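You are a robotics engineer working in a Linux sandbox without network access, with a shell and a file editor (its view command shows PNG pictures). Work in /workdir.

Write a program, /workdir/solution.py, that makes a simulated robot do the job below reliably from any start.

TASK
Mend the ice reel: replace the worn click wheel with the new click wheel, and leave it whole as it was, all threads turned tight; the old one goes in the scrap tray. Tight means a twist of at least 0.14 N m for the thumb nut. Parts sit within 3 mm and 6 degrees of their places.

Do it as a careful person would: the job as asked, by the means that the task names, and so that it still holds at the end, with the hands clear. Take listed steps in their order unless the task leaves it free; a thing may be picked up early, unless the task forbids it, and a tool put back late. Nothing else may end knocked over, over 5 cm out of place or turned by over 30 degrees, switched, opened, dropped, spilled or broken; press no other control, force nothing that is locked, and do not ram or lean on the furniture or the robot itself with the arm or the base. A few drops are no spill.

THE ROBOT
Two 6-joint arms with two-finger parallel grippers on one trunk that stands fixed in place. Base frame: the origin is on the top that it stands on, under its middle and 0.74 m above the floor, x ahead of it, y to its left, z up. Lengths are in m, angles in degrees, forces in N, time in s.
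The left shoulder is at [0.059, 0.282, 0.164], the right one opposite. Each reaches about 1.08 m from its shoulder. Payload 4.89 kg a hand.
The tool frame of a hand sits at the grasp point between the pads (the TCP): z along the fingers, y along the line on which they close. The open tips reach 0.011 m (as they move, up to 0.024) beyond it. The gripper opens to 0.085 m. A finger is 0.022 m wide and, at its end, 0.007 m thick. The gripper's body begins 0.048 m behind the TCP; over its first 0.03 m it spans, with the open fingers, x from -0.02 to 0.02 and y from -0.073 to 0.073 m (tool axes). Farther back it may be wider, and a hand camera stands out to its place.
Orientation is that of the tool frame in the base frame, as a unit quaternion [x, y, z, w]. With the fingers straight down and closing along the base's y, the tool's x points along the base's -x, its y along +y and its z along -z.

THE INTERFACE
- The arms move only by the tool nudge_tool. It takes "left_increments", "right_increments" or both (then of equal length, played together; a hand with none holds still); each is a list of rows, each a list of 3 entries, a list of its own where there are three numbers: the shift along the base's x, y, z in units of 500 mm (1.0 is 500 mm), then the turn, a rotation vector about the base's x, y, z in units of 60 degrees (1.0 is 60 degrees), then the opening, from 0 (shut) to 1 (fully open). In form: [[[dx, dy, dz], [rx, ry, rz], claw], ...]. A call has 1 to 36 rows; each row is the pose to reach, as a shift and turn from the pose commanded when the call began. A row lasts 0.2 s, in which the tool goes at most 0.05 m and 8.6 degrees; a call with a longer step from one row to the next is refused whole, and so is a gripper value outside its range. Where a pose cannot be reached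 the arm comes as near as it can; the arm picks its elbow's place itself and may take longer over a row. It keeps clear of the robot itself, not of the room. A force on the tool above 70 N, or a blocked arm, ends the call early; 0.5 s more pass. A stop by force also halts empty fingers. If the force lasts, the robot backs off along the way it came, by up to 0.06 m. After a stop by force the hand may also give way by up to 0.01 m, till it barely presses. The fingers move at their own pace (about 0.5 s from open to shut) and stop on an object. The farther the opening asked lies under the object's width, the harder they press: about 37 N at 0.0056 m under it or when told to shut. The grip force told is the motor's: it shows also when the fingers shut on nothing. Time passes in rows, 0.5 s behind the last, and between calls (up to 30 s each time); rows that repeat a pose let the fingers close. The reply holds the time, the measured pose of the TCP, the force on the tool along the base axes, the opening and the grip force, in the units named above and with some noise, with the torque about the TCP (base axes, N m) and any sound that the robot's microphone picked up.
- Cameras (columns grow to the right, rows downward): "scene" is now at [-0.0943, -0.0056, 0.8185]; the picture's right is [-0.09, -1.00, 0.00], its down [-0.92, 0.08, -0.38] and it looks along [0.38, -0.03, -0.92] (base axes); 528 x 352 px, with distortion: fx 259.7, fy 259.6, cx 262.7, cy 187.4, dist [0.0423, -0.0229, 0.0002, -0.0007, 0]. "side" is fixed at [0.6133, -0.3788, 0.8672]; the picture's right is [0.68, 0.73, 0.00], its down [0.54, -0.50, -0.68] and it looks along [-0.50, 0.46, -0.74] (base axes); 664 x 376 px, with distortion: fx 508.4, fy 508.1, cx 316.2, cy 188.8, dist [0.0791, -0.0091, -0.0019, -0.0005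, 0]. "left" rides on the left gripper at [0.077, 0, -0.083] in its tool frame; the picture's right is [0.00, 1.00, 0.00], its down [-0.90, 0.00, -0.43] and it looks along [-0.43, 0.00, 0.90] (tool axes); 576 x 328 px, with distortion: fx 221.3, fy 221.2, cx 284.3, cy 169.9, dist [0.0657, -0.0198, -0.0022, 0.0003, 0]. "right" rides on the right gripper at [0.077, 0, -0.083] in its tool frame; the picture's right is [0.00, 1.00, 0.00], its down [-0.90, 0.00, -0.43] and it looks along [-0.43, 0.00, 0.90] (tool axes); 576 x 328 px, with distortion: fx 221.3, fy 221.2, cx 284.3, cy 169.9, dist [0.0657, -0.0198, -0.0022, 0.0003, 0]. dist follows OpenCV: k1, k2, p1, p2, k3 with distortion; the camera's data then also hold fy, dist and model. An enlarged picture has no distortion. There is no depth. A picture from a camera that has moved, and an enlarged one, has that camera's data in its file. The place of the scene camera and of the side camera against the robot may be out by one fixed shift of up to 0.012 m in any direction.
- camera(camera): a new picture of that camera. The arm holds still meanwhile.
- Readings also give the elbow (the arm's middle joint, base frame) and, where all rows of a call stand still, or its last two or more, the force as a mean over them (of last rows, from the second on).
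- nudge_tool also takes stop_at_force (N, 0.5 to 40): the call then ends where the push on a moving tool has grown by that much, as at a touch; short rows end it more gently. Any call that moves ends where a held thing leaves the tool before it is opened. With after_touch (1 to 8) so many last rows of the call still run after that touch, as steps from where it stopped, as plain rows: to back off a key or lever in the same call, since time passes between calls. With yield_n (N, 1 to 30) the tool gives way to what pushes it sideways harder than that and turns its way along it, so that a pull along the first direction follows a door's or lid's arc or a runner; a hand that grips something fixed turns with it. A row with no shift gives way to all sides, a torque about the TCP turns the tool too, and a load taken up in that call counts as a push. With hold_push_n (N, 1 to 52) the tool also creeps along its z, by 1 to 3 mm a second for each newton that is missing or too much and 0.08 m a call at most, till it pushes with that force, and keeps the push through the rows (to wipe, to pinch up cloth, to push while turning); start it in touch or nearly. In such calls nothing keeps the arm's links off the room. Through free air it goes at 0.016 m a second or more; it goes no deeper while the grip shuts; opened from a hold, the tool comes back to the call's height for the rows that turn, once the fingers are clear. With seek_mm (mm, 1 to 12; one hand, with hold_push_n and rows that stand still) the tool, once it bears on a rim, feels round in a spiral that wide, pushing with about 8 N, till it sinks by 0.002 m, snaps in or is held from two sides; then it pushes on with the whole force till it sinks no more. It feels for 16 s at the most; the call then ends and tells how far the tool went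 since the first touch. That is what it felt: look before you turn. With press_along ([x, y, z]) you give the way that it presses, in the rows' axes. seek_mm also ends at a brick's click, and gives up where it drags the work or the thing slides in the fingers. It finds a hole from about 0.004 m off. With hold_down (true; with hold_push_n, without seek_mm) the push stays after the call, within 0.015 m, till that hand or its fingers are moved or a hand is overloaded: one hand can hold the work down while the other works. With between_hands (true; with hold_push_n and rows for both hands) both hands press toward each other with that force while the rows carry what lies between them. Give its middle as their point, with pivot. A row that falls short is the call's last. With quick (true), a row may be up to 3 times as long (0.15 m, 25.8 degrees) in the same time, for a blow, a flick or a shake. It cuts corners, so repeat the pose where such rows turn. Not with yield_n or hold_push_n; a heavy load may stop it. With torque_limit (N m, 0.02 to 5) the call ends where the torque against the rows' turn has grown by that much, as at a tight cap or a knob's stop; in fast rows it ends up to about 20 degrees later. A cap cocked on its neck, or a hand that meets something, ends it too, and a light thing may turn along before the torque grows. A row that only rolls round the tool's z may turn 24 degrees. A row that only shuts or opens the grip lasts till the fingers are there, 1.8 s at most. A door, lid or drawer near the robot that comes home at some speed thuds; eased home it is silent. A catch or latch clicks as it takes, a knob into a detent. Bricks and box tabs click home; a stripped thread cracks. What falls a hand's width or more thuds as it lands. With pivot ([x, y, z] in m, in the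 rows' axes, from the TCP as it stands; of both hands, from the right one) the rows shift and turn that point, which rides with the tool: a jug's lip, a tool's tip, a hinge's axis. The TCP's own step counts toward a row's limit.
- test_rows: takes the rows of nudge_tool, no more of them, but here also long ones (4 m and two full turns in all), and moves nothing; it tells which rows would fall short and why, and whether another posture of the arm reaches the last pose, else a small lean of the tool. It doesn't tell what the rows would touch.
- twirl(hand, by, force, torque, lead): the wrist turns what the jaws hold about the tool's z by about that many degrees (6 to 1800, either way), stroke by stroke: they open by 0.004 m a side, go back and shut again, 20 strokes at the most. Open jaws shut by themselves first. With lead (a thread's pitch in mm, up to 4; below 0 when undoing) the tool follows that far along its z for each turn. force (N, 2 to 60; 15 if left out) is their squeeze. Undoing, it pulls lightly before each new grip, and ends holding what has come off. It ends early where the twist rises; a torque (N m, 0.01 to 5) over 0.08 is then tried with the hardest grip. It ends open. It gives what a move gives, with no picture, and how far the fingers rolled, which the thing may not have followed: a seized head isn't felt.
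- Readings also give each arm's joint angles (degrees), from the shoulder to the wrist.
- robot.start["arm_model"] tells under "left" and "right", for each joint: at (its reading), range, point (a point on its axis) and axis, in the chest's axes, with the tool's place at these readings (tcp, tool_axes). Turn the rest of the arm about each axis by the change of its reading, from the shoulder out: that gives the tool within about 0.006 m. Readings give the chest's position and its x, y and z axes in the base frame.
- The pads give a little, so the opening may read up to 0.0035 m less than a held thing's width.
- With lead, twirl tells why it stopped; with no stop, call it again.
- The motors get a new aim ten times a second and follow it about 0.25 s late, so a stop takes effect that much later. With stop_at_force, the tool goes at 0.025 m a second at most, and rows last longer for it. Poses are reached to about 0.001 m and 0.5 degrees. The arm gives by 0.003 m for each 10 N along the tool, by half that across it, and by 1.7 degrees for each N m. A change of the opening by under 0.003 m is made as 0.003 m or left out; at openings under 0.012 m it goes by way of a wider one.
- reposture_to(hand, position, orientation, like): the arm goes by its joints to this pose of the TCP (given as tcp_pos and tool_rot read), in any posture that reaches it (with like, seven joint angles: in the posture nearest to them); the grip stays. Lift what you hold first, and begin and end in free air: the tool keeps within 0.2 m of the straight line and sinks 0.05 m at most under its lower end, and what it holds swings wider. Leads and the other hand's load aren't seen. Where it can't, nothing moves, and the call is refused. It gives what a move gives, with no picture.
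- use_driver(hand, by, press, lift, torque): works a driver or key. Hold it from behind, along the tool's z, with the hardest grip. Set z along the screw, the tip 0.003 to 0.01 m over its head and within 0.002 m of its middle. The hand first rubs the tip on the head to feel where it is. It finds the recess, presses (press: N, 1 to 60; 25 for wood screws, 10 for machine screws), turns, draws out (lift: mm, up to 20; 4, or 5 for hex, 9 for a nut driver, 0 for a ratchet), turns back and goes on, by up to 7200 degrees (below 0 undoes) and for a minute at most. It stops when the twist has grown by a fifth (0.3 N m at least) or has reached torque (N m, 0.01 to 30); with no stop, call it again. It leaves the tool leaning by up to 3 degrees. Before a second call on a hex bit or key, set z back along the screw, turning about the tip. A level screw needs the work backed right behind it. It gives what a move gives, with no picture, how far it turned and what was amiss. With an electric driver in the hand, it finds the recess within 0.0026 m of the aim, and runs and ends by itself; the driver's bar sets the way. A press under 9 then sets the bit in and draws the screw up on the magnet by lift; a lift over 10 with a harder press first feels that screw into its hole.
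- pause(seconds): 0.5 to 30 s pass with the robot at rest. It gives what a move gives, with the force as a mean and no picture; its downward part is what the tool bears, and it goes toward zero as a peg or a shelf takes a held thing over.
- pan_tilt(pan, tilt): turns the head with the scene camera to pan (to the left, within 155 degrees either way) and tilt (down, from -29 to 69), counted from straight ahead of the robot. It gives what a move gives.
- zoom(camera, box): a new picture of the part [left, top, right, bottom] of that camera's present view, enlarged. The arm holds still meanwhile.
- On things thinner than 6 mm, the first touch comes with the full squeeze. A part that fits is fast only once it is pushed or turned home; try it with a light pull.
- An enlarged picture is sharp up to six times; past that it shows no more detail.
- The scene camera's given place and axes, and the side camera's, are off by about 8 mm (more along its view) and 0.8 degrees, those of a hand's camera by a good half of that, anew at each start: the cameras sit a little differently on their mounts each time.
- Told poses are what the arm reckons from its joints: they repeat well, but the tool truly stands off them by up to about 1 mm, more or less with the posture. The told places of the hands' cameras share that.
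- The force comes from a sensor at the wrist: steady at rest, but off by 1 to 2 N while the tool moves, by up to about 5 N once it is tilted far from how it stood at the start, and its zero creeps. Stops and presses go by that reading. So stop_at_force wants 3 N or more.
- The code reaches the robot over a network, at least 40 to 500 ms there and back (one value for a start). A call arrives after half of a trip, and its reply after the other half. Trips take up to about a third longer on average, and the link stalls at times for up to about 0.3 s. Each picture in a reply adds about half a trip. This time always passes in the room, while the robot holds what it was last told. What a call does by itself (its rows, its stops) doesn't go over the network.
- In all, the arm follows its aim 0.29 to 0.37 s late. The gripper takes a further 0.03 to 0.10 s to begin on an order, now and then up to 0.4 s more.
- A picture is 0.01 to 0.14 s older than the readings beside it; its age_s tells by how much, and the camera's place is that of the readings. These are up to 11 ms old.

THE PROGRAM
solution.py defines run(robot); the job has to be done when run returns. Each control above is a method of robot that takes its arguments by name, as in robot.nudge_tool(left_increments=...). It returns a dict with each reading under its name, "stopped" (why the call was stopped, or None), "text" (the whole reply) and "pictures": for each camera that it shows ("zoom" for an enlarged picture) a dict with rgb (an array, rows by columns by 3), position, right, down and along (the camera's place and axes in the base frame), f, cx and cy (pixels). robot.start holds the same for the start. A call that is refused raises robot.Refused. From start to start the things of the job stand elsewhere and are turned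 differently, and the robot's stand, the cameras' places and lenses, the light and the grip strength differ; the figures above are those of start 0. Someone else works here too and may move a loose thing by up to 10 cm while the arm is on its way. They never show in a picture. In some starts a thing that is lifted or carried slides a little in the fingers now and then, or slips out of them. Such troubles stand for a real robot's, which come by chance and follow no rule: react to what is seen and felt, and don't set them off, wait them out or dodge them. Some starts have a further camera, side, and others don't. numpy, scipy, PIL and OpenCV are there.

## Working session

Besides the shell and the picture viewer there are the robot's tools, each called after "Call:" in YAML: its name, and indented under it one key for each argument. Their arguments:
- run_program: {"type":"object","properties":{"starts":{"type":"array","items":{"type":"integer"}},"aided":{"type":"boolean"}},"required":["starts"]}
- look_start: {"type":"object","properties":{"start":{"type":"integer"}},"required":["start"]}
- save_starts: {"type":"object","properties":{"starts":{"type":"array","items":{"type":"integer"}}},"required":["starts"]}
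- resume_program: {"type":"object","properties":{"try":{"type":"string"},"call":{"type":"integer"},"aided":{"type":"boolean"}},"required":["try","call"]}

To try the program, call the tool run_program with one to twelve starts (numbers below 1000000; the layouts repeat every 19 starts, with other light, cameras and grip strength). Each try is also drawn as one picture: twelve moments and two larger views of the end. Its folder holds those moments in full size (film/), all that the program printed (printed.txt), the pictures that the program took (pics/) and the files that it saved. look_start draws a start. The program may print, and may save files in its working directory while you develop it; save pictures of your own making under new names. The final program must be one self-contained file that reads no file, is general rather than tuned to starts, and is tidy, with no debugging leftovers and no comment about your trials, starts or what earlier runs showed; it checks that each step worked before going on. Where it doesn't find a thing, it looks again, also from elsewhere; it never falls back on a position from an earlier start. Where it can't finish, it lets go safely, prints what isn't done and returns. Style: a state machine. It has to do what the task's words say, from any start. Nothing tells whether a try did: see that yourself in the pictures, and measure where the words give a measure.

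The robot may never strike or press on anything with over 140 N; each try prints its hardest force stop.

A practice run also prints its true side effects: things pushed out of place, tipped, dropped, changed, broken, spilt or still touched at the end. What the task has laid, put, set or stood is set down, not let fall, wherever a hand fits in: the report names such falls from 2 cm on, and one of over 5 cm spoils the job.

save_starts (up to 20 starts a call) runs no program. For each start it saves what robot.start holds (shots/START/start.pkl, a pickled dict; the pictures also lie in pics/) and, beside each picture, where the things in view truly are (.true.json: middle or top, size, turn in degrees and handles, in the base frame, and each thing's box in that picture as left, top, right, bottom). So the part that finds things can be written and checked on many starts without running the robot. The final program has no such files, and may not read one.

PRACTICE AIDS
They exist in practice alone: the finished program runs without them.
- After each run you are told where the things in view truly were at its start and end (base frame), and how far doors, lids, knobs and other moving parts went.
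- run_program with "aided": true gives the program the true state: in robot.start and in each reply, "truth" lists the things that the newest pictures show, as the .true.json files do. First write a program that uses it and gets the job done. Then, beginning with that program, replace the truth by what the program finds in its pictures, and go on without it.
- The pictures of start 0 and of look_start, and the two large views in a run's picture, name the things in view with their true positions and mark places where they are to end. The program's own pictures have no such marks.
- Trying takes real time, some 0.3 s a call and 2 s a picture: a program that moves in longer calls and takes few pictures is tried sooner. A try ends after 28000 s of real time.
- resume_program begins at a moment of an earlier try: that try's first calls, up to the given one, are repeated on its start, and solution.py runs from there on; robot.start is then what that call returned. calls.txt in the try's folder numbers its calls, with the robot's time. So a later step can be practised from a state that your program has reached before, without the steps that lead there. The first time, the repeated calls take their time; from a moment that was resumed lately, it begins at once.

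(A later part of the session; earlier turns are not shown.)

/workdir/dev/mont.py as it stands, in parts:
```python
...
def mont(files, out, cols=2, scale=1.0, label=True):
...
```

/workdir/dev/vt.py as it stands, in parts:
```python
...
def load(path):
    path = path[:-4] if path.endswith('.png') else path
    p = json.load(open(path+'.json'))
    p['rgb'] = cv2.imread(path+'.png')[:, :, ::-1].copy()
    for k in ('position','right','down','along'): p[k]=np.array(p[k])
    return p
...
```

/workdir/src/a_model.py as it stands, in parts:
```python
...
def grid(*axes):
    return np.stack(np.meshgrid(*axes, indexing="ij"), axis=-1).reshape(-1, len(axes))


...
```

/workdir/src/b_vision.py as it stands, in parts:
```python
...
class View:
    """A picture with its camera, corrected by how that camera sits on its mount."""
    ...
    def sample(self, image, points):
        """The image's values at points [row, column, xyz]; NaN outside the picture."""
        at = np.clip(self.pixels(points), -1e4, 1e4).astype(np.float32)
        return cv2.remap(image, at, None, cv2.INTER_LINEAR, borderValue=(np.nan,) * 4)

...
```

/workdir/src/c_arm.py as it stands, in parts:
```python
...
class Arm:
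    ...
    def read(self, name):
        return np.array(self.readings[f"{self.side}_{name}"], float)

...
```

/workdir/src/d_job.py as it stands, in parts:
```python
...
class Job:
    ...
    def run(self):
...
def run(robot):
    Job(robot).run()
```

```bash
cd /workdir && cut -c1-260 runs/010_start2/printed.txt
```

```text
== 0 survey thumb nut [] real 0
    find_leaflet #1 [0.4884 0.0718 9.3125] true ([0.487, 0.073, 0.133], -81.0, 0)
    find_tray #2 [ 0.2225 -0.312  90.    ] true ([0.22, -0.32, 0.004], -90.0, None)
    fit_rims #3 spool mid [ 0.4083 -0.565   0.063 ] tilt 0.0 m 0.12 true ([0.23, 0.02, 0.069], -90.0, 0)
    fit_rims #4 spool mid [0.2359 0.0136 0.063 ] tilt 0.0 m 0.32 true ([0.23, 0.02, 0.069], -90.0, 0)
    find_rod #2 -90.5
    fit_rims #5 new click wheel mid [0.3071 0.0037 0.005 ] tilt 0.0 m 0.17 true ([0.304, 0.008, 0.005], 97.0, 0)
== 19.4 calibrate thumb nut [right] real 26
    fit_rims #6 spool mid [0.2302 0.0128 0.0472] tilt 0.0 m 0.45 true ([0.23, 0.02, 0.069], -90.0, 0)
    fit_rims #7 spool mid [0.2303 0.0127 0.0477] tilt 0.0 m 0.48 true ([0.23, 0.02, 0.069], -90.0, 0)
    fit_rims #8 spool mid [0.2372 0.0193 0.0474] tilt 0.0 m 0.42 true ([0.23, 0.02, 0.069], -90.0, 0)
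    fit_rims #9 spool mid [0.2304 0.0257 0.0477] tilt 0.0 m 0.43 true ([0.23, 0.02, 0.069], -90.0, 0)
    fit_rims #10 spool mid [0.2368 0.0161 0.0688] tilt 0.0 m 0.26 true ([0.23, 0.02, 0.069], -90.0, 0)
    fit_rims #11 spool mid [0.2242 0.0188 0.0474] tilt 0.0 m 0.49 true ([0.23, 0.02, 0.069], -90.0, 0)
    fit_rims #12 spool mid [0.2303 0.0258 0.0466] tilt 0.0 m 0.49 true ([0.23, 0.02, 0.069], -90.0, 0)
    mount [ 0.0007  0.0005 -0.0165  0.002   0.0004  0.0014] axis [0.2306 0.0192 0.074 ] misfit 0.07
    fit_rims #13 spool mid [0.2309 0.0228 0.0586] tilt 0.0 m 0.43 true ([0.23, 0.02, 0.069], -90.0, 0)
    fit_rims #14 spool mid [0.2309 0.0221 0.059 ] tilt 0.0 m 0.43 true ([0.23, 0.02, 0.069], -90.0, 0)
    fit_rims #15 spool mid [0.2295 0.0218 0.0588] tilt 0.0 m 0.48 true ([0.23, 0.02, 0.069], -90.0, 0)
    fit_rims #16 spool mid [0.2298 0.0204 0.059 ] tilt 0.0 m 0.40 true ([0.23, 0.02, 0.069], -90.0, 0)
    fit_rims #17 spool mid [0.2313 0.0205 0.0592] tilt 0.0 m 0.43 true ([0.23, 0.02, 0.069], -90.0, 0)
    fit_rims #18 spool mid [0.231  0.02   0.0583] tilt 0.0 m 0.43 true ([0.23, 0.02, 0.069], -90.0, 0)
    fit_rims #19 spool mid [0.2295 0.02   0.0593] tilt 0.0 m 0.45 true ([0.23, 0.02, 0.069], -90.0, 0)
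    mount [ 0.0009  0.0016 -0.0033  0.0036 -0.0005 -0.0064] axis [0.2304 0.0212 0.074 ] misfit 0.02
== 105.1 unscrew thumb nut [left] real 84
      113.1 nudge_tool {'stop_at_force': 5.0} p [0.2308, 0.0211, 0.1122] F [-0.1, 0.0, -0.2] Tz 0.01 w 0.0419 : 
      163.9 twirl {'hand': 'left', 'by': -540, 'lead': -1.0, 'force': 25} p [0.2295, 0.0204, 0.1139] F [-0.3, 0.1, -0.6] Tz 0.0 w 0.0406 : fingers rolled: -540.0 | strokes: 5
      214.4 twirl {'hand': 'left', 'by': -540, 'lead': -1.0, 'force': 25} p [0.2297, 0.0203, 0.1159] F [-0.2, -0.1, -0.3] Tz 0.0 w 0.0406 : fingers rolled: -540.0 | strokes: 5
      266.1 twirl {'hand': 'left', 'by': -540, 'lead': -1.0, 'force': 25} p [0.2295, 0.0202, 0.1165] F [0.0, 0.0, -0.3] Tz -0.01 w 0.0406 : fingers rolled: -540.0 | strokes: 5
      315.0 twirl {'hand': 'left', 'by': -540, 'lead': -1.0, 'force': 25} p [0.2297, 0.0202, 0.1238] F [0.1, -0.1, -0.6] Tz -0.02 w 0.0269 : fingers rolled: -540.0 | strokes: 5 | stopped: it has come off its thread and is still held
      316.0 nudge_tool {'stop_at_force': 30.0} p [0.2296, 0.0201, 0.1246] F [-0.4, -0.1, -0.4] Tz -0.02 w 0.0269 : 
    fit_rims #20 thumb nut mid [0.2297 0.022  0.1327] tilt 1.3 m 0.45 true ([0.23, 0.02, 0.131], -85.0, 0)
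    hold mm [ 0.   0.  27.1] -> [ 1.4  1.4 25. ] w 0.0269
== 317.4 set_aside thumb nut [left] real 261
    approach left [  0.3295  -0.0919   0.025  -60.       0.    ] of 24 merit 0.0394
      324.7 nudge_tool {'stop_at_force': 5.0} p [0.3294, -0.0923, 0.0285] F [-0.4, 0.2, 0.0] Tz 0.0 w 0.0269 : 
      326.6 nudge_tool {'stop_at_force': 5.0} p [0.3296, -0.0922, 0.0264] F [-0.4, 0.1, 0.5] Tz 0.01 w 0.0269 : stopped in row 6 (left hand): touch
    fit_rims #21 thumb nut mid [ 0.3303 -0.0911  0.008 ] tilt 0.0 m 0.46 true ([0.33, -0.092, 0.008], -95.0, 0)
== 330.2 grasp drag collar [left] real 274
    approach left [  0.2304   0.0212   0.0991 -90.       0.    ] of 16 merit 0.0174
    fit_rims #22 drag collar mid [0.2304 0.0205 0.079 ] tilt 0.0 m 0.43 true ([0.23, 0.02, 0.079], -90.0, 0)
      339.6 nudge_tool {'stop_at_force': 5.0} p [0.2306, 0.0214, 0.099] F [-0.3, 0.1, -0.1] Tz 0.01 w 0.0435 : 
      343.6 nudge_tool {'stop_at_force': 30.0} p [0.2305, 0.0214, 0.1225] F [-0.1, -0.1, -0.4] Tz -0.01 w 0.0262 : 
    fit_rims #23 drag collar mid [0.2314 0.0223 0.1313] tilt 0.4 m 0.52 true ([0.231, 0.02, 0.129], -90.0, 0)
    hold mm [-0.3 -0.  25. ] -> [ 1.   0.9 23.3] w 0.0262
== 345.0 set_aside drag collar [left] real 290
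    approach left [  0.3148  -0.1813   0.0233 -60.       0.    ] of 24 merit 0.0367
      352.6 nudge_tool {'stop_at_force': 5.0} p [0.3147, -0.1812, 0.0275] F [-0.2, 0.2, -0.3] Tz 0.0 w 0.0262 : 
      354.9 nudge_tool {'stop_at_force': 5.0} p [0.3147, -0.1811, 0.0231] F [-0.4, 0.1, 1.0] Tz 0.02 w 0.0262 : stopped in row 8 (left hand): touch
    fit_rims #24 drag collar mid [ 0.3158 -0.1813  0.005 ] tilt 0.0 m 0.56 true ([0.316, -0.182, 0.005], -60.0, 0)
== 358.6 grasp spool [left] real 305
    approach left [  0.2304   0.0212   0.0728 -45.       0.    ] of 22 merit 0.0088
    fit_rims #25 spool mid [0.2301 0.0213 0.063 ] tilt 0.0 m 0.55 true ([0.23, 0.02, 0.069], -90.0, 0)
    knob_heading #25 -92.01437330259641 true ([0.23, 0.02, 0.069], -90.0, 0)
      368.9 nudge_tool {'stop_at_force': 5.0} p [0.2306, 0.0215, 0.0729] F [-0.3, 0.0, -0.1] Tz 0.01 w 0.0749 : 
      374.1 nudge_tool {'stop_at_force': 30.0} p [0.2303, 0.0214, 0.1185] F [0.0, -0.1, -0.5] Tz -0.02 w 0.0576 : 
    fit_rims #26 spool mid [0.2312 0.0222 0.1399] tilt 0.0 m 0.55 true ([0.23, 0.021, 0.146], -90.0, 0)
    hold mm [-0.1 -0.  20.9] -> [-0.3  1.1 21.4] w 0.0576
== 375.5 set_aside spool [left] real 321
    approach left [  0.4039  -0.2403   0.0214 -60.       0.    ] of 18 merit 0.0329
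      383.1 nudge_tool {'stop_at_force': 5.0} p [0.4042, -0.2408, 0.0251] F [-0.2, -0.1, -0.5] Tz 0.01 w 0.0576 : 
      385.4 nudge_tool {'stop_at_force': 5.0} p [0.4037, -0.2405, 0.0212] F [0.7, 0.3, 0.3] Tz -0.01 w 0.0576 : stopped in row 8 (left hand): touch
    fit_rims #27 spool mid [ 0.4045 -0.2396  0.011 ] tilt 0.0 m 0.68 true ([0.404, -0.241, 0.017], -105.0, 0)
== 389.2 grasp worn click wheel [left] real 336
    approach left [  0.2304   0.0212   0.0663 -45.       0.    ] of 20 merit 0.0023
    fit_rims #28 worn click wheel mid [0.2307 0.0212 0.047 ] tilt 0.0 m 0.13 true ([0.23, 0.02, 0.047], -90.0, 0)
      402.3 nudge_tool {'stop_at_force': 5.0} p [0.2307, 0.0212, 0.0662] F [-0.4, 0.1, 0.1] Tz 0.01 w 0.0544 : 
      407.9 nudge_tool {'stop_at_force': 30.0} p [0.2302, 0.0213, 0.122] F [-0.2, 0.2, -0.4] Tz -0.03 w 0.0368 : 
    fit_rims #29 worn click wheel mid [0.2335 0.0195 0.1271] tilt 3.9 m 0.22 true ([0.231, 0.021, 0.131], -90.0, 0)
    hold mm [ 0.2 -0.  24.2] -> [-3.8  1.  28.1] w 0.0368
== 409.4 scrap worn click wheel [left] real 359
    approach left [  0.2187  -0.311    0.0321 -30.       0.    ] of 207 merit 0.0087
    find_tray #30 [ 0.203 -0.318 89.5  ] true ([0.22, -0.32, 0.004], -90.0, None)
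    approach left [  0.1992  -0.317    0.0321 -30.5      0.    ] of 189 merit 0.0087
    find_tray #31 None true ([0.22, -0.32, 0.004], -90.0, None)
scrap: the tray was not found
== 422.8 recover worn click wheel [left] real 385
== 427.2 set_aside worn click wheel [left] real 389
    approach left [   0.1528   -0.0872    0.0281 -150.        0.    ] of 19 merit 0.0301
      435.0 nudge_tool {'stop_at_force': 5.0} p [0.1525, -0.0872, 0.0328] F [0.1, -0.3, 0.1] Tz 0.01 w 0.0368 : 
      438.0 nudge_tool {'stop_at_force': 5.0} p [0.1529, -0.0872, 0.0245] F [-0.3, -0.1, 0.7] Tz 0.02 w 0.0368 : stopped in row 11 (left hand): touch
    fit_rims #32 worn click wheel mid [ 0.154  -0.0862  0.005 ] tilt 0.0 m 0.27 true ([0.153, -0.088, 0.005], 165.0, 0)
== 441.6 grasp worn click wheel [left] real 405
    approach left [  0.154   -0.0862   0.0243 -90.       0.    ] of 72 merit 0.0174
    fit_rims #33 worn click wheel mid [ 0.1535 -0.0861  0.005 ] tilt 0.0 m 0.26 true ([0.153, -0.088, 0.005], 165.0, 0)
      454.7 nudge_tool {'stop_at_force': 5.0} p [0.1534, -0.086, 0.0243] F [0.1, 0.1, 0.0] Tz 0.01 w 0.0541 : 
== 458.3 scrap worn click wheel [left] real 420
    approach left [ 0.2029 -0.318   0.0283 -0.5     0.    ] of 194 merit 0.0058
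    find_tray #34 [ 0.217 -0.319 90.   ] true ([0.22, -0.32, 0.004], -90.0, None)
    approach left [ 0.2169 -0.319   0.0283  0.      0.    ] of 197 merit 0.0058
    find_tray #35 [ 0.2435 -0.3185 92.    ] true ([0.22, -0.32, 0.004], -90.0, None)
    approach left [ 0.2434 -0.3185  0.0283  2.      0.    ] of 216 merit 0.0058
    find_tray #36 [ 0.2465 -0.319  91.    ] true ([0.22, -0.32, 0.004], -90.0, None)
      485.6 nudge_tool {'stop_at_force': 5.0} p [0.2433, -0.3182, 0.0322] F [-0.1, 0.3, -0.2] Tz 0.0 w 0.0368 : 
      488.1 nudge_tool {'stop_at_force': 5.0} p [0.2431, -0.3184, 0.0283] F [-0.4, -0.2, 0.2] Tz 0.0 w 0.0368 : stopped in row 9 (left hand): touch
    fit_rims #37 worn click wheel mid [ 0.245  -0.3177  0.009 ] tilt 0.0 m 0.23 true ([0.244, -0.319, 0.009], -103.0, 0)
== 491.7 grasp new click wheel [left] real 466
    approach left [  0.3071   0.0037   0.0243 -45.       0.    ] of 50 merit 0.0117
    fit_rims #38 new click wheel mid [0.3052 0.009  0.005 ] tilt 0.0 m 0.18 true ([0.304, 0.008, 0.005], 97.0, 0)
      504.2 nudge_tool {'stop_at_force': 5.0} p [0.3047, 0.0096, 0.0242] F [-0.2, 0.0, 0.0] Tz 0.01 w 0.0541 : 
== 507.8 fit new click wheel [left] real 480
    fit_rims #39 new click wheel mid [0.2309 0.0219 0.1138] tilt 2.0 m 0.17 true ([0.231, 0.022, 0.115], 51.0, 0)
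    hold mm [-0.9 -0.  24.2] -> [-0.7  0.8 25.4] w 0.0378
    gap_heading #39 8.34527504622304 true ([0.231, 0.022, 0.115], 51.0, 0)
      516.8 nudge_tool {'stop_at_force': 6.0} p [0.2297, 0.0212, 0.1124] F [0.2, -4.1, 1.2] Tz 0.0 w 0.0378 : 
      518.3 nudge_tool {'stop_at_force': 8.0} p [0.2297, 0.0212, 0.1061] F [-0.2, -0.8, 1.0] Tz 0.02 w 0.0378 : stopped in row 4 (left hand): touch
      519.8 nudge_tool {'stop_at_force': 6.0} p [0.2297, 0.0212, 0.1061] F [-0.3, -0.7, 0.8] Tz 0.01 w 0.0378 : stopped in row 4 (left hand): touch
fit: the new click wheel sticks on the spindle
== 519.8 recover new click wheel [left] real 494
== 521.9 set_aside new click wheel [left] real 496
    approach left [  0.329    0.0002   0.0254 -60.       0.    ] of 23 merit 0.0369
      528.1 nudge_tool {'stop_at_force': 5.0} p [0.329, 0.0007, 0.0292] F [0.0, 0.3, 0.1] Tz 0.0 w 0.0371 : 
      530.5 nudge_tool {'stop_at_force': 5.0} p [0.329, 0.0008, 0.0245] F [-0.3, 0.0, 0.6] Tz 0.01 w 0.0371 : stopped in row 8 (left hand): touch
    fit_rims #40 new click wheel mid [0.33   0.0014 0.005 ] tilt 0.0 m 0.20 true ([0.33, 0.0, 0.005], 80.0, 0)
== 534.1 grasp new click wheel [left] real 509
    approach left [  0.33     0.0014   0.0243 -45.       0.    ] of 91 merit 0.0180
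    fit_rims #41 new click wheel mid [0.3302 0.0013 0.005 ] tilt 0.0 m 0.20 true ([0.33, 0.0, 0.005], 80.0, 0)
      546.4 nudge_tool {'stop_at_force': 5.0} p [0.3303, 0.0019, 0.0244] F [-0.4, 0.4, 0.2] Tz 0.0 w 0.0544 : 
== 550.0 fit new click wheel [left] real 523
    fit_rims #42 new click wheel mid [0.2308 0.0246 0.1173] tilt 1.0 m 0.19 true ([0.23, 0.022, 0.115], 35.0, 0)
    hold mm [-0.3 -0.  24.4] -> [ 2.   0.8 22.3] w 0.0378
    gap_heading #42 -7.2258946713731165 true ([0.23, 0.022, 0.115], 35.0, 0)
      562.5 nudge_tool {'stop_at_force': 6.0} p [0.2301, 0.02, 0.1174] F [0.0, 0.5, 0.1] Tz -0.02 w 0.0378 : stopped in row 7 (left hand): touch
      572.2 nudge_tool {'hold_push_n': 8, 'seek_mm': 4} p [0.2293, 0.021, 0.0662] F [0.4, 0.0, 0.8] Tz -0.02 w 0.0378 : the left tool went since the first touch: [-0.0005, 0.0011, -0.0003] | stopped in row 2 (left hand): it sank and bears again, or is held fro
      573.8 nudge_tool {'stop_at_force': 6.0} p [0.2298, 0.0206, 0.0662] F [-0.2, 0.2, 0.3] Tz -0.01 w 0.0378 : stopped in row 4 (left hand): touch
    fit_rims #43 new click wheel mid [0.2304 0.0212 0.047 ] tilt 0.0 m 0.17 true ([0.23, 0.02, 0.047], 32.0, 0)
== 577.9 grasp spool [left] real 551
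    approach left [  0.4045  -0.2396   0.0208 -45.       0.    ] of 92 merit 0.0179
    fit_rims #44 spool mid [ 0.4045 -0.2401  0.011 ] tilt 0.0 m 0.64 true ([0.404, -0.241, 0.017], -105.0, 0)
      590.9 nudge_tool {'stop_at_force': 5.0} p [0.4042, -0.2394, 0.0212] F [-0.2, 0.2, 0.0] Tz 0.0 w 0.0742 : 
== 594.6 fit spool [left] real 565
      596.7 nudge_tool {} p [0.3512, -0.1601, 0.1505] F [0.0, 0.2, 0.0] Tz 0.0 w 0.0 : stopped in row 6 (left hand): the held thing left the tool; the commanded pose is now the measured one
fit: a move ended early (stopped in row 6 (left hand): the held thing left the tool; the commanded pose is now the measured one)
== 596.7 recover spool [left] real 567
== 600.2 locate spool [left] real 569
    fit_rims #47 spool mid [ 0.4011 -0.2308  0.011 ] tilt 0.0 m 0.44 true ([0.4, -0.231, 0.017], -85.0, 0)
== 605.1 grasp spool [left] real 577
    approach left [  0.4011  -0.2308   0.0208 -45.       0.    ] of 91 merit 0.0179
    fit_rims #48 spool mid [ 0.4002 -0.2296  0.011 ] tilt 0.0 m 0.64 true ([0.4, -0.231, 0.017], -85.0, 0)
      620.5 nudge_tool {'stop_at_force': 5.0} p [0.4, -0.2298, 0.0209] F [-0.2, 0.3, 0.0] Tz 0.0 w 0.0739 : 
== 624.1 fit spool [left] real 591
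    fit_rims #49 spool mid [0.2305 0.0226 0.1203] tilt 0.2 m 0.55 true ([0.23, 0.022, 0.126], -89.0, 0)
    hold mm [-0.   0.  20.9] -> [ 0.1  1.  21.6] w 0.0576
    knob_heading #49 -90.67173220041664 true ([0.23, 0.022, 0.126], -89.0, 0)
      633.2 nudge_tool {'stop_at_force': 6.0} p [0.2295, 0.0205, 0.1076] F [0.5, 0.2, -0.2] Tz 0.0 w 0.0576 : 
      636.2 nudge_tool {'stop_at_force': 8.0} p [0.2297, 0.0203, 0.0768] F [-0.3, -0.1, -0.2] Tz 0.0 w 0.0576 : 
      638.3 nudge_tool {'stop_at_force': 6.0} p [0.23, 0.0201, 0.0733] F [0.0, 0.3, 0.5] Tz 0.0 w 0.0576 : stopped in row 7 (left hand): touch
    fit_rims #50 spool mid [0.2306 0.0215 0.063 ] tilt 0.0 m 0.52 true ([0.23, 0.02, 0.069], -91.0, 0)
== 642.1 grasp drag collar [left] real 608
    approach left [  0.3158  -0.1813   0.0251 -60.       0.    ] of 110 merit 0.0180
    fit_rims #51 drag collar mid [ 0.3159 -0.1814  0.005 ] tilt 0.0 m 0.53 true ([0.316, -0.182, 0.005], -60.0, 0)
      655.9 nudge_tool {'stop_at_force': 5.0} p [0.3161, -0.1812, 0.0255] F [0.4, -0.2, 0.4] Tz 0.0 w 0.0435 : 
== 659.5 fit drag collar [left] real 625
    fit_rims #52 drag collar mid [0.2309 0.0234 0.1173] tilt 0.8 m 0.51 true ([0.23, 0.021, 0.115], -91.0, 0)
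    hold mm [-0.2 -0.  25.5] -> [ 1.7  0.8 23.5] w 0.0262
      668.6 nudge_tool {'stop_at_force': 6.0} p [0.2297, 0.02, 0.1096] F [0.2, 0.3, 0.1] Tz 0.0 w 0.0262 : 
      670.1 nudge_tool {'stop_at_force': 8.0} p [0.2296, 0.0202, 0.1072] F [0.2, 0.0, -0.3] Tz -0.01 w 0.0262 : stopped in row 3 (left hand): touch
      673.0 nudge_tool {'stop_at_force': 6.0} p [0.2295, 0.0202, 0.0996] F [0.1, 0.5, 0.3] Tz 0.0 w 0.0262 : stopped in row 11 (left hand): touch
    fit_rims #53 drag collar mid [0.2298 0.0203 0.079 ] tilt 0.0 m 0.42 true ([0.23, 0.02, 0.079], -91.0, 0)
== 676.7 grasp thumb nut [left] real 644
    approach left [  0.3303  -0.0911   0.0271 -45.       0.    ] of 100 merit 0.0180
    fit_rims #54 thumb nut mid [ 0.3302 -0.0911  0.008 ] tilt 0.0 m 0.40 true ([0.33, -0.092, 0.008], -95.0, 0)
      689.6 nudge_tool {'stop_at_force': 5.0} p [0.3299, -0.0915, 0.027] F [0.0, 0.0, 0.3] Tz 0.01 w 0.0435 : 
== 693.2 start_thread thumb nut [left] real 659
    fit_rims #55 thumb nut mid [0.231  0.0214 0.1193] tilt 1.6 m 0.43 true ([0.231, 0.021, 0.118], 51.0, 1)
    hold mm [ 0.1  0.  27. ] -> [ 0.2 -0.8 25.8] w 0.0282
      704.3 nudge_tool {'stop_at_force': 6.0} p [0.2295, 0.0212, 0.1194] F [0.3, -0.2, 0.5] Tz 0.02 w 0.0275 : stopped in row 6 (left hand): touch
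      708.6 nudge_tool {'hold_push_n': 8, 'seek_mm': 4} p [0.2293, 0.0218, 0.1194] F [1.2, -0.3, 0.5] Tz -0.05 w 0.0275 : the left tool went since the first touch: [-0.0002, 0.0006, -0.0001] | stopped in row 2 (left hand): it sank and bears again, or is held f
      714.6 nudge_tool {'hold_push_n': 5, 'torque_limit': 0.12} p [0.2306, 0.0196, 0.1188] F [-3.2, -5.1, 3.5] Tz 0.03 w 0.0272 : 
      719.4 nudge_tool {'hold_push_n': 5, 'torque_limit': 0.12} p [0.2292, 0.0204, 0.1179] F [-4.2, 3.0, 5.3] Tz 0.04 w 0.0269 : 
      721.4 nudge_tool {'stop_at_force': 5.0} p [0.2291, 0.0204, 0.1179] F [-0.5, 0.4, -0.9] Tz -0.01 w 0.0269 : stopped in row 6 (left hand): touch
== 723.4 tighten thumb nut [left] real 692
      728.2 nudge_tool {} p [0.2314, 0.0212, 0.1177] F [0.3, 0.2, -0.2] Tz 0.0 w 0.0416 : 
      780.6 twirl {'hand': 'left', 'by': 720, 'lead': 1.0, 'force': 25, 'torque': 0.17} p [0.2299, 0.02, 0.116] F [0.3, 0.5, -0.3] Tz 0.0 w 0.0406 : fingers rolled: 720.0 | strokes: 6
      781.8 nudge_tool {} p [0.2301, 0.0214, 0.1161] F [0.3, -0.4, -0.2] Tz -0.02 w 0.0406 : 
      833.3 twirl {'hand': 'left', 'by': 720, 'lead': 1.0, 'force': 25, 'torque': 0.17} p [0.2303, 0.0198, 0.1126] F [0.0, 0.2, 0.1] Tz 0.01 w 0.0406 : fingers rolled: 720.0 | strokes: 6
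      834.5 nudge_tool {} p [0.2295, 0.0212, 0.1148] F [-0.1, 0.1, -0.3] Tz -0.02 w 0.0406 : 
      872.2 twirl {'hand': 'left', 'by': 720, 'lead': 1.0, 'force': 25, 'torque': 0.17} p [0.2298, 0.0204, 0.1129] F [0.3, 0.2, 0.3] Tz 0.0 w 0.0403 : fingers rolled: 405.0 | strokes: 5 | stopped: the twist at the wrist rose to the torque asked for
      875.3 nudge_tool {} p [0.2299, 0.0209, 0.1127] F [0.1, 0.0, 0.0] Tz -0.01 w 0.0403 : 
      876.5 nudge_tool {} p [0.2312, 0.0216, 0.1139] F [0.1, -0.1, -0.2] Tz 0.02 w 0.0403 : 
      877.7 nudge_tool {} p [0.2302, 0.0218, 0.1129] F [0.2, -0.3, -0.3] Tz 0.02 w 0.0403 : 
      878.9 nudge_tool {} p [0.231, 0.0205, 0.1127] F [0.3, 0.0, 0.1] Tz 0.0 w 0.0403 : 
      880.1 nudge_tool {} p [0.2299, 0.0205, 0.1129] F [0.0, 0.3, 0.3] Tz 0.0 w 0.0403 : 
      882.0 nudge_tool {} p [0.2299, 0.0205, 0.1129] F [0.2, 0.0, 0.0] Tz 0.01 w 0.0403 : 
      884.0 nudge_tool {} p [0.2302, 0.0203, 0.1133] F [-0.1, -4.0, 0.1] Tz 0.03 w 0.0275 : 
      885.8 nudge_tool {} p [0.2302, 0.0203, 0.1133] F [-0.8, -4.3, -0.4] Tz 0.24 w 0.0275 : 
      888.2 nudge_tool {} p [0.2302, 0.0202, 0.1133] F [0.8, 0.1, -0.3] Tz 0.0 w 0.0422 : 
      889.6 nudge_tool {} p [0.2304, 0.0211, 0.1498] F [0.9, 0.5, -0.3] Tz 0.0 w 0.0422 : 
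    fit_rims #56 thumb nut mid [0.2303 0.0211 0.093 ] tilt 0.0 m 0.49 true ([0.23, 0.02, 0.093], 55.0, 0)
The thumb nut is tight: 0.23 N m.
== 889.6 inspect  [left] real 835
The reel is mended.
end real 840 pictures 56
```

View /workdir/runs/010_start2/film.png

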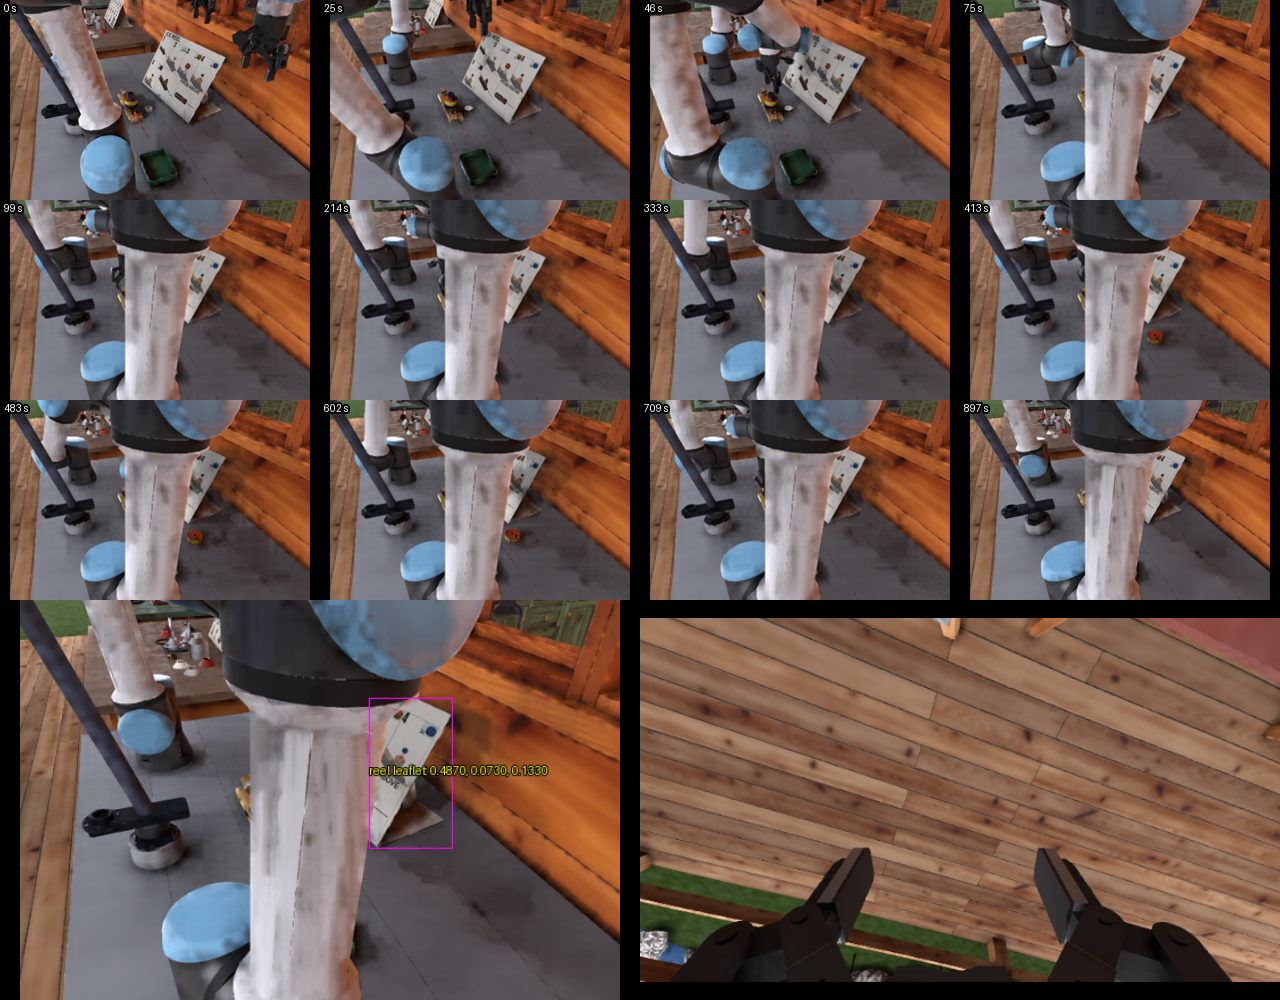

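```bash
cd /workdir && sed -n 1,12p runs/010_start2/calls.txt | cut -c1-400; ls runs/010_start2/pics | head -20; cat runs/010_start2/pics/*039*.json 2>/dev/null | head -40; ls runs/010_start2/pics | wc -l
```

```text
1 1.2 s nudge_tool
2 6.8 s nudge_tool
3 12.1 s nudge_tool
4 13.3 s nudge_tool
5 16.9 s nudge_tool
6 17.2 s test_rows
7 19.4 s nudge_tool
8 19.6 s camera
9 21.6 s camera
10 25.2 s zoom
11 25.6 s zoom
12 28.2 s zoom
000_left.json
000_left.png
000_right.json
000_right.png
000_scene.json
000_scene.png
000_side.json
000_side.png
011_right.json
011_right.png
012_right.json
012_right.png
013_zoom.json
013_zoom.png
015_zoom.json
015_zoom.png
016_zoom.json
016_zoom.png
020_zoom.json
020_zoom.png
120
```

```bash
cd /workdir && cat runs/010_start2/pics/013_zoom.json; echo; cat runs/010_start2/pics/011_right.json; echo; python3 - <<'E'
import pickle, numpy as np
from scipy.spatial.transform import Rotation as R
np.set_printoptions(precision=4, suppress=True, linewidth=200)
L=pickle.load(open('runs/010_start2/log.pkl','rb'))
for s in range(0,19):
    st=pickle.load(open(f'shots/{s}/start.pkl','rb'))
    out=[]
    for side in ('left','right'):
        p=st['pictures'][side]
        rot=R.from_quat(st[side+'_tool_rot'])
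        out.append(rot.inv().apply(np.array(p['position'])-st[side+'_tcp_pos']))
        out.append(rot.inv().apply(p['along']))
    print(s,*out)
E
```

```text
{"position": [0.2247, -0.1211, 0.4784], "right": [-0.0058, 1.0, 0.0004], "down": [0.9011, 0.005, 0.4336], "along": [0.4336, 0.0029, -0.9012], "f": 1334.5, "cx": 1622.3, "cy": 207.3, "age_s": 0.027}
{"position": [0.2246, -0.1211, 0.4784], "right": [-0.0056, 1.0, 0.0004], "down": [0.9012, 0.0049, 0.4335], "along": [0.4335, 0.0028, -0.9012], "f": 221.3, "cx": 284.3, "cy": 169.9, "fy": 221.2, "dist": [0.0657, -0.0198, -0.0022, 0.0003, 0], "model": "radial", "age_s": 0.041}
0 [ 0.0777 -0.0006 -0.0835] [-0.4299 -0.0015  0.9029] [ 0.0769  0.0006 -0.0826] [-0.4309 -0.0022  0.9024]
1 [ 0.0778 -0.0003 -0.0832] [-0.4304 -0.001   0.9026] [ 0.0765  0.0007 -0.0825] [-0.43   -0.0001  0.9029]
2 [ 0.0761  0.001  -0.0833] [-0.4311  0.0008  0.9022] [ 0.0747 -0.0008 -0.079 ] [-0.4302  0.0004  0.9027]
3 [ 0.0767  0.0013 -0.0835] [-0.4301 -0.0014  0.9029] [ 0.0758 -0.0002 -0.0826] [-0.4297 -0.0008  0.903 ]
4 [ 0.078   0.     -0.0831] [-0.4298 -0.      0.9029] [ 0.0768  0.0007 -0.0826] [-0.4302 -0.0003  0.9027]
5 [ 0.0773  0.0013 -0.0831] [-0.4307  0.0006  0.9024] [ 0.076  -0.0002 -0.0826] [-0.4301  0.0022  0.9028]
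6 [ 0.0761 -0.0009 -0.0834] [-0.4296 -0.0008  0.903 ] [ 0.0779 -0.0001 -0.0825] [-0.4311  0.0004  0.9023]
7 [ 0.0767  0.0011 -0.0836] [-0.4309 -0.0017  0.9025] [ 0.0764 -0.0004 -0.0825] [-0.4318 -0.0013  0.9019]
8 [ 0.0777  0.     -0.0834] [-0.4309 -0.0013  0.9024] [ 0.0767  0.0006 -0.0827] [-0.4312 -0.0021  0.9022]
9 [ 0.0772 -0.0008 -0.0834] [-0.4321 -0.0003  0.9018] [ 0.0749  0.0003 -0.0779] [-0.4324 -0.0001  0.9018]
10 [ 0.0775 -0.0011 -0.0834] [-0.4292  0.0008  0.9033] [ 0.0776  0.0005 -0.0827] [-0.4292  0.0008  0.9032]
11 [ 0.0762 -0.0001 -0.0831] [-0.4304 -0.0022  0.9026] [ 0.077  -0.0007 -0.0827] [-0.4311 -0.0013  0.9022]
12 [ 0.0762  0.0006 -0.0833] [-0.4289 -0.0014  0.9034] [ 0.0763 -0.0006 -0.0828] [-0.4288 -0.0008  0.9034]
13 [ 0.0762  0.0007 -0.0835] [-0.4296  0.0012  0.903 ] [ 0.0764 -0.0007 -0.0825] [-0.4309  0.0009  0.9024]
14 [ 0.0779  0.0001 -0.083 ] [-0.4314 -0.0015  0.9021] [ 0.0765  0.0006 -0.0827] [-0.4306  0.0002  0.9025]
15 [ 0.0777 -0.0003 -0.0833] [-0.43   -0.0011  0.9029] [ 0.0771  0.001  -0.0827] [-0.4304 -0.0011  0.9026]
16 [ 0.0778  0.0009 -0.0831] [-0.4318 -0.0009  0.902 ] [ 0.0765  0.0002 -0.0829] [-0.4313 -0.0005  0.9022]
17 [ 0.0771  0.0011 -0.0833] [-0.4298 -0.0011  0.9029] [ 0.0769  0.0002 -0.0828] [-0.4302 -0.0008  0.9027]
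18 [ 0.0769 -0.0011 -0.0831] [-0.4318  0.      0.9019] [ 0.0775  0.0001 -0.0826] [-0.4307 -0.0004  0.9024]
```

```bash
cd /workdir && python3 - <<'E'
import glob
f=sorted(x for x in glob.glob('runs/010_start2/pics/*.png') if '/000_' not in x)
print(len(f))
import subprocess
def m(out,cols,scale,ns):
    subprocess.run(['python3','dev/mont.py',out,str(cols),str(scale)]+[f[n-1] for n in ns])
m('pics/m1.png',2,1,[30,31,34,35,36,2])
m('pics/m2.png',3,0.75,[28,29,39,42,43,38,32,37,23])
E
cat dev/mont.py
```

```text
56
import sys, cv2, numpy as np
def mont(files, out, cols=2, scale=1.0, label=True):
    ims=[cv2.imread(f) if isinstance(f,str) else f for f in files]
    ims=[cv2.resize(i,None,fx=scale,fy=scale,interpolation=cv2.INTER_CUBIC if scale>1 else cv2.INTER_AREA) for i in ims]
    h=max(i.shape[0] for i in ims); w=max(i.shape[1] for i in ims)
    rows=(len(ims)+cols-1)//cols
    M=np.zeros((rows*h,cols*w,3),np.uint8)
    for k,i in enumerate(ims):
        y,x=k//cols*h,k%cols*w
        M[y:y+i.shape[0],x:x+i.shape[1]]=i
        if label and isinstance(files[k],str): cv2.putText(M,files[k].split('/')[-1][:-4],(x+3,y+14),0,0.45,(0,255,255),1)
    cv2.imwrite(out,M)
if __name__=='__main__':
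    mont(sys.argv[4:],sys.argv[1],int(sys.argv[2]),float(sys.argv[3]))
```

View /workdir/pics/m1.png

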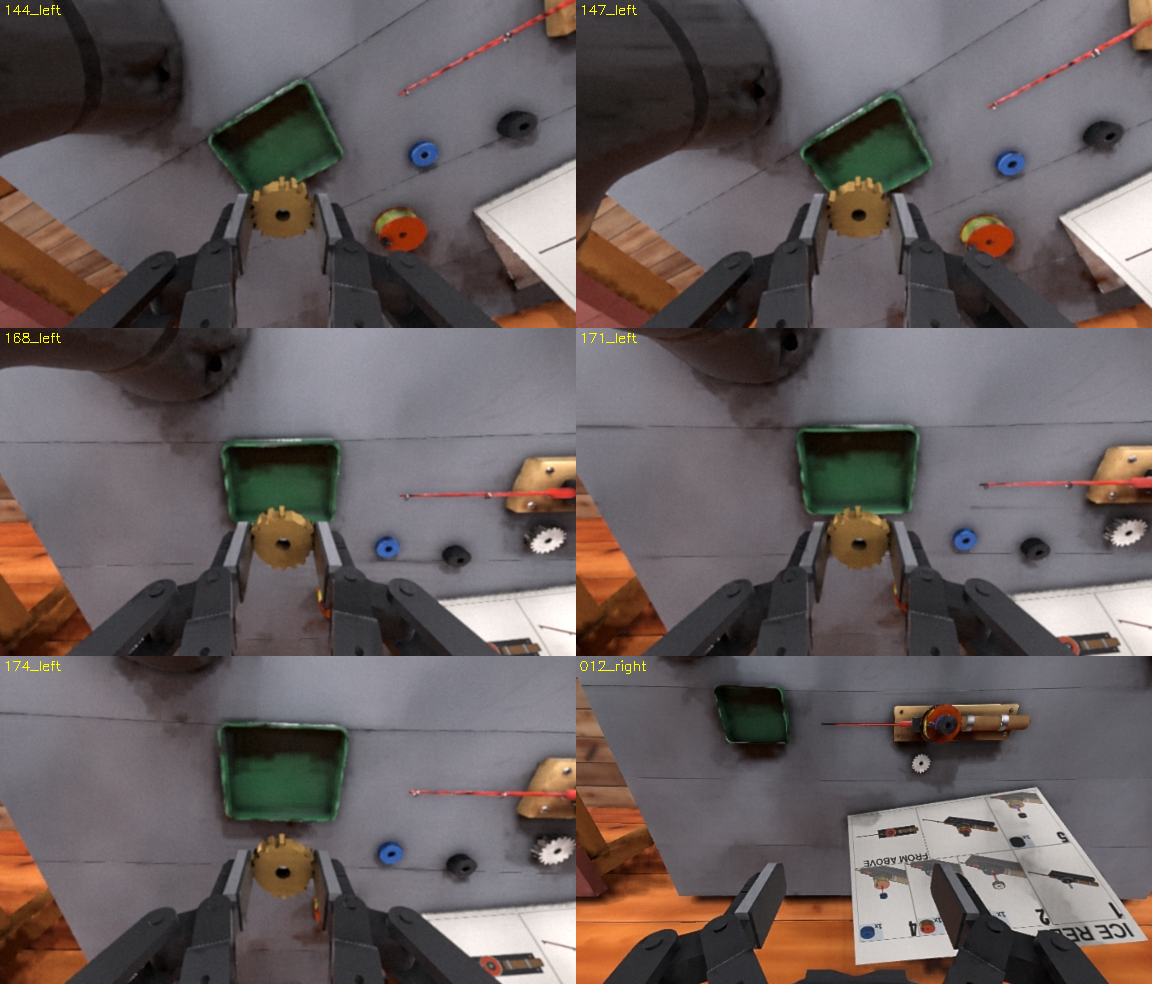

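View /workdir/pics/m2.png

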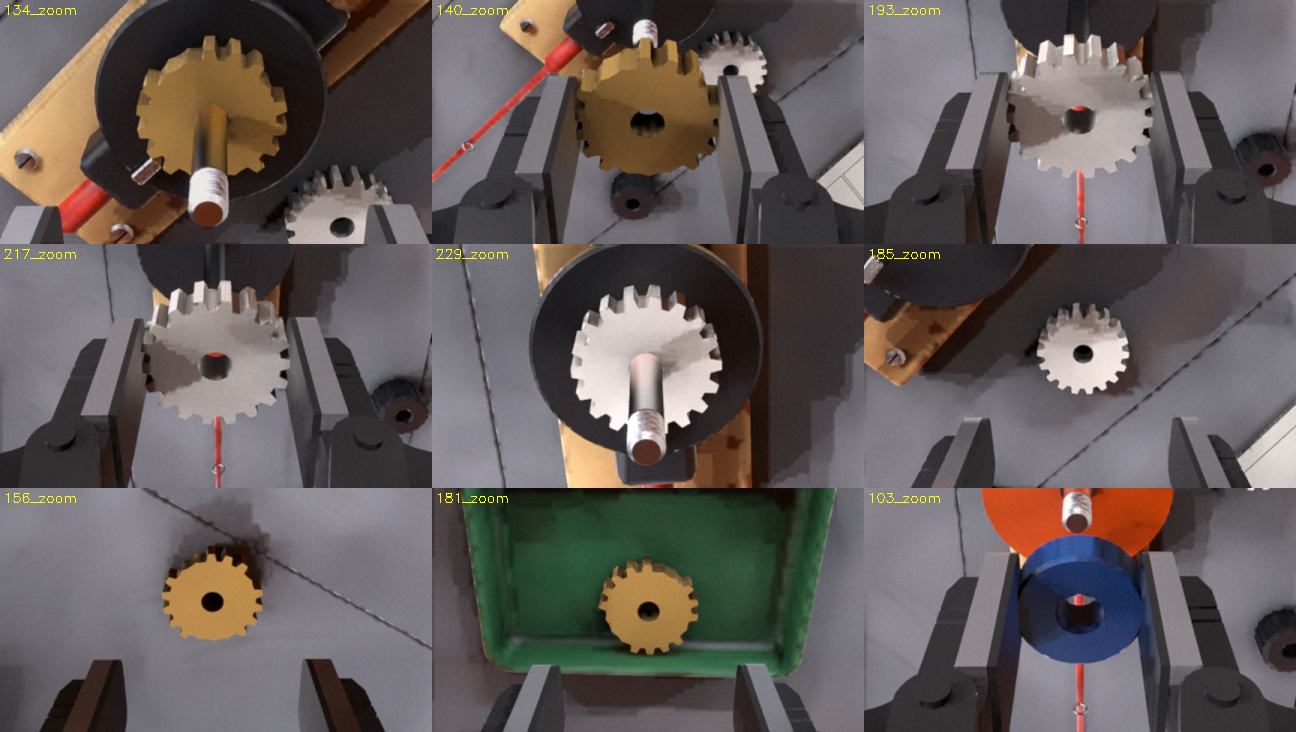

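```bash
cd /workdir && cat > dev/tg.py <<'E'
# tooth shape of the new wheel, unwrapped
import sys, glob, json, pickle, cv2, numpy as np
sys.path.insert(0,'/workdir')
exec(open('src/a_model.py').read()); exec(open('src/b_vision.py').read())
L=pickle.load(open('runs/010_start2/log.pkl','rb'))
f=sorted(x for x in glob.glob('runs/010_start2/pics/*.png') if '/000_' not in x)
outs=[]
for n in (38,40,41,43,32,33):
    e=[e for e in L if e['fn']=='fit_rims' and e['n']==n][0]
    p=json.load(open(f[n-1][:-4]+'.json')); p['rgb']=cv2.imread(f[n-1])[...,::-1].copy()
    v=View(p); v.position=e['pos']; v.axes=e['axes']
    top=e['r'][0]
    g=grid(np.arange(-0.022,0.022,0.0001),np.arange(-0.022,0.022,0.0001),[0]).reshape(440,440,3)+top
    im=np.nan_to_num(v.sample(p['rgb'].astype(np.float32),g)).astype(np.uint8)[...,::-1].copy()
    for r in (190,163,43): 
        for a in range(0,360,6): cv2.circle(im,(int(round(220+r*np.cos(np.radians(a)))),int(round(220+r*np.sin(np.radians(a))))),1,(0,0,255),-1)
    outs.append(im)
sys.path.insert(0,'dev'); from mont import mont
mont(outs,'pics/m1.png',3)
E
python3 dev/tg.py
```

```text
(no output)
```

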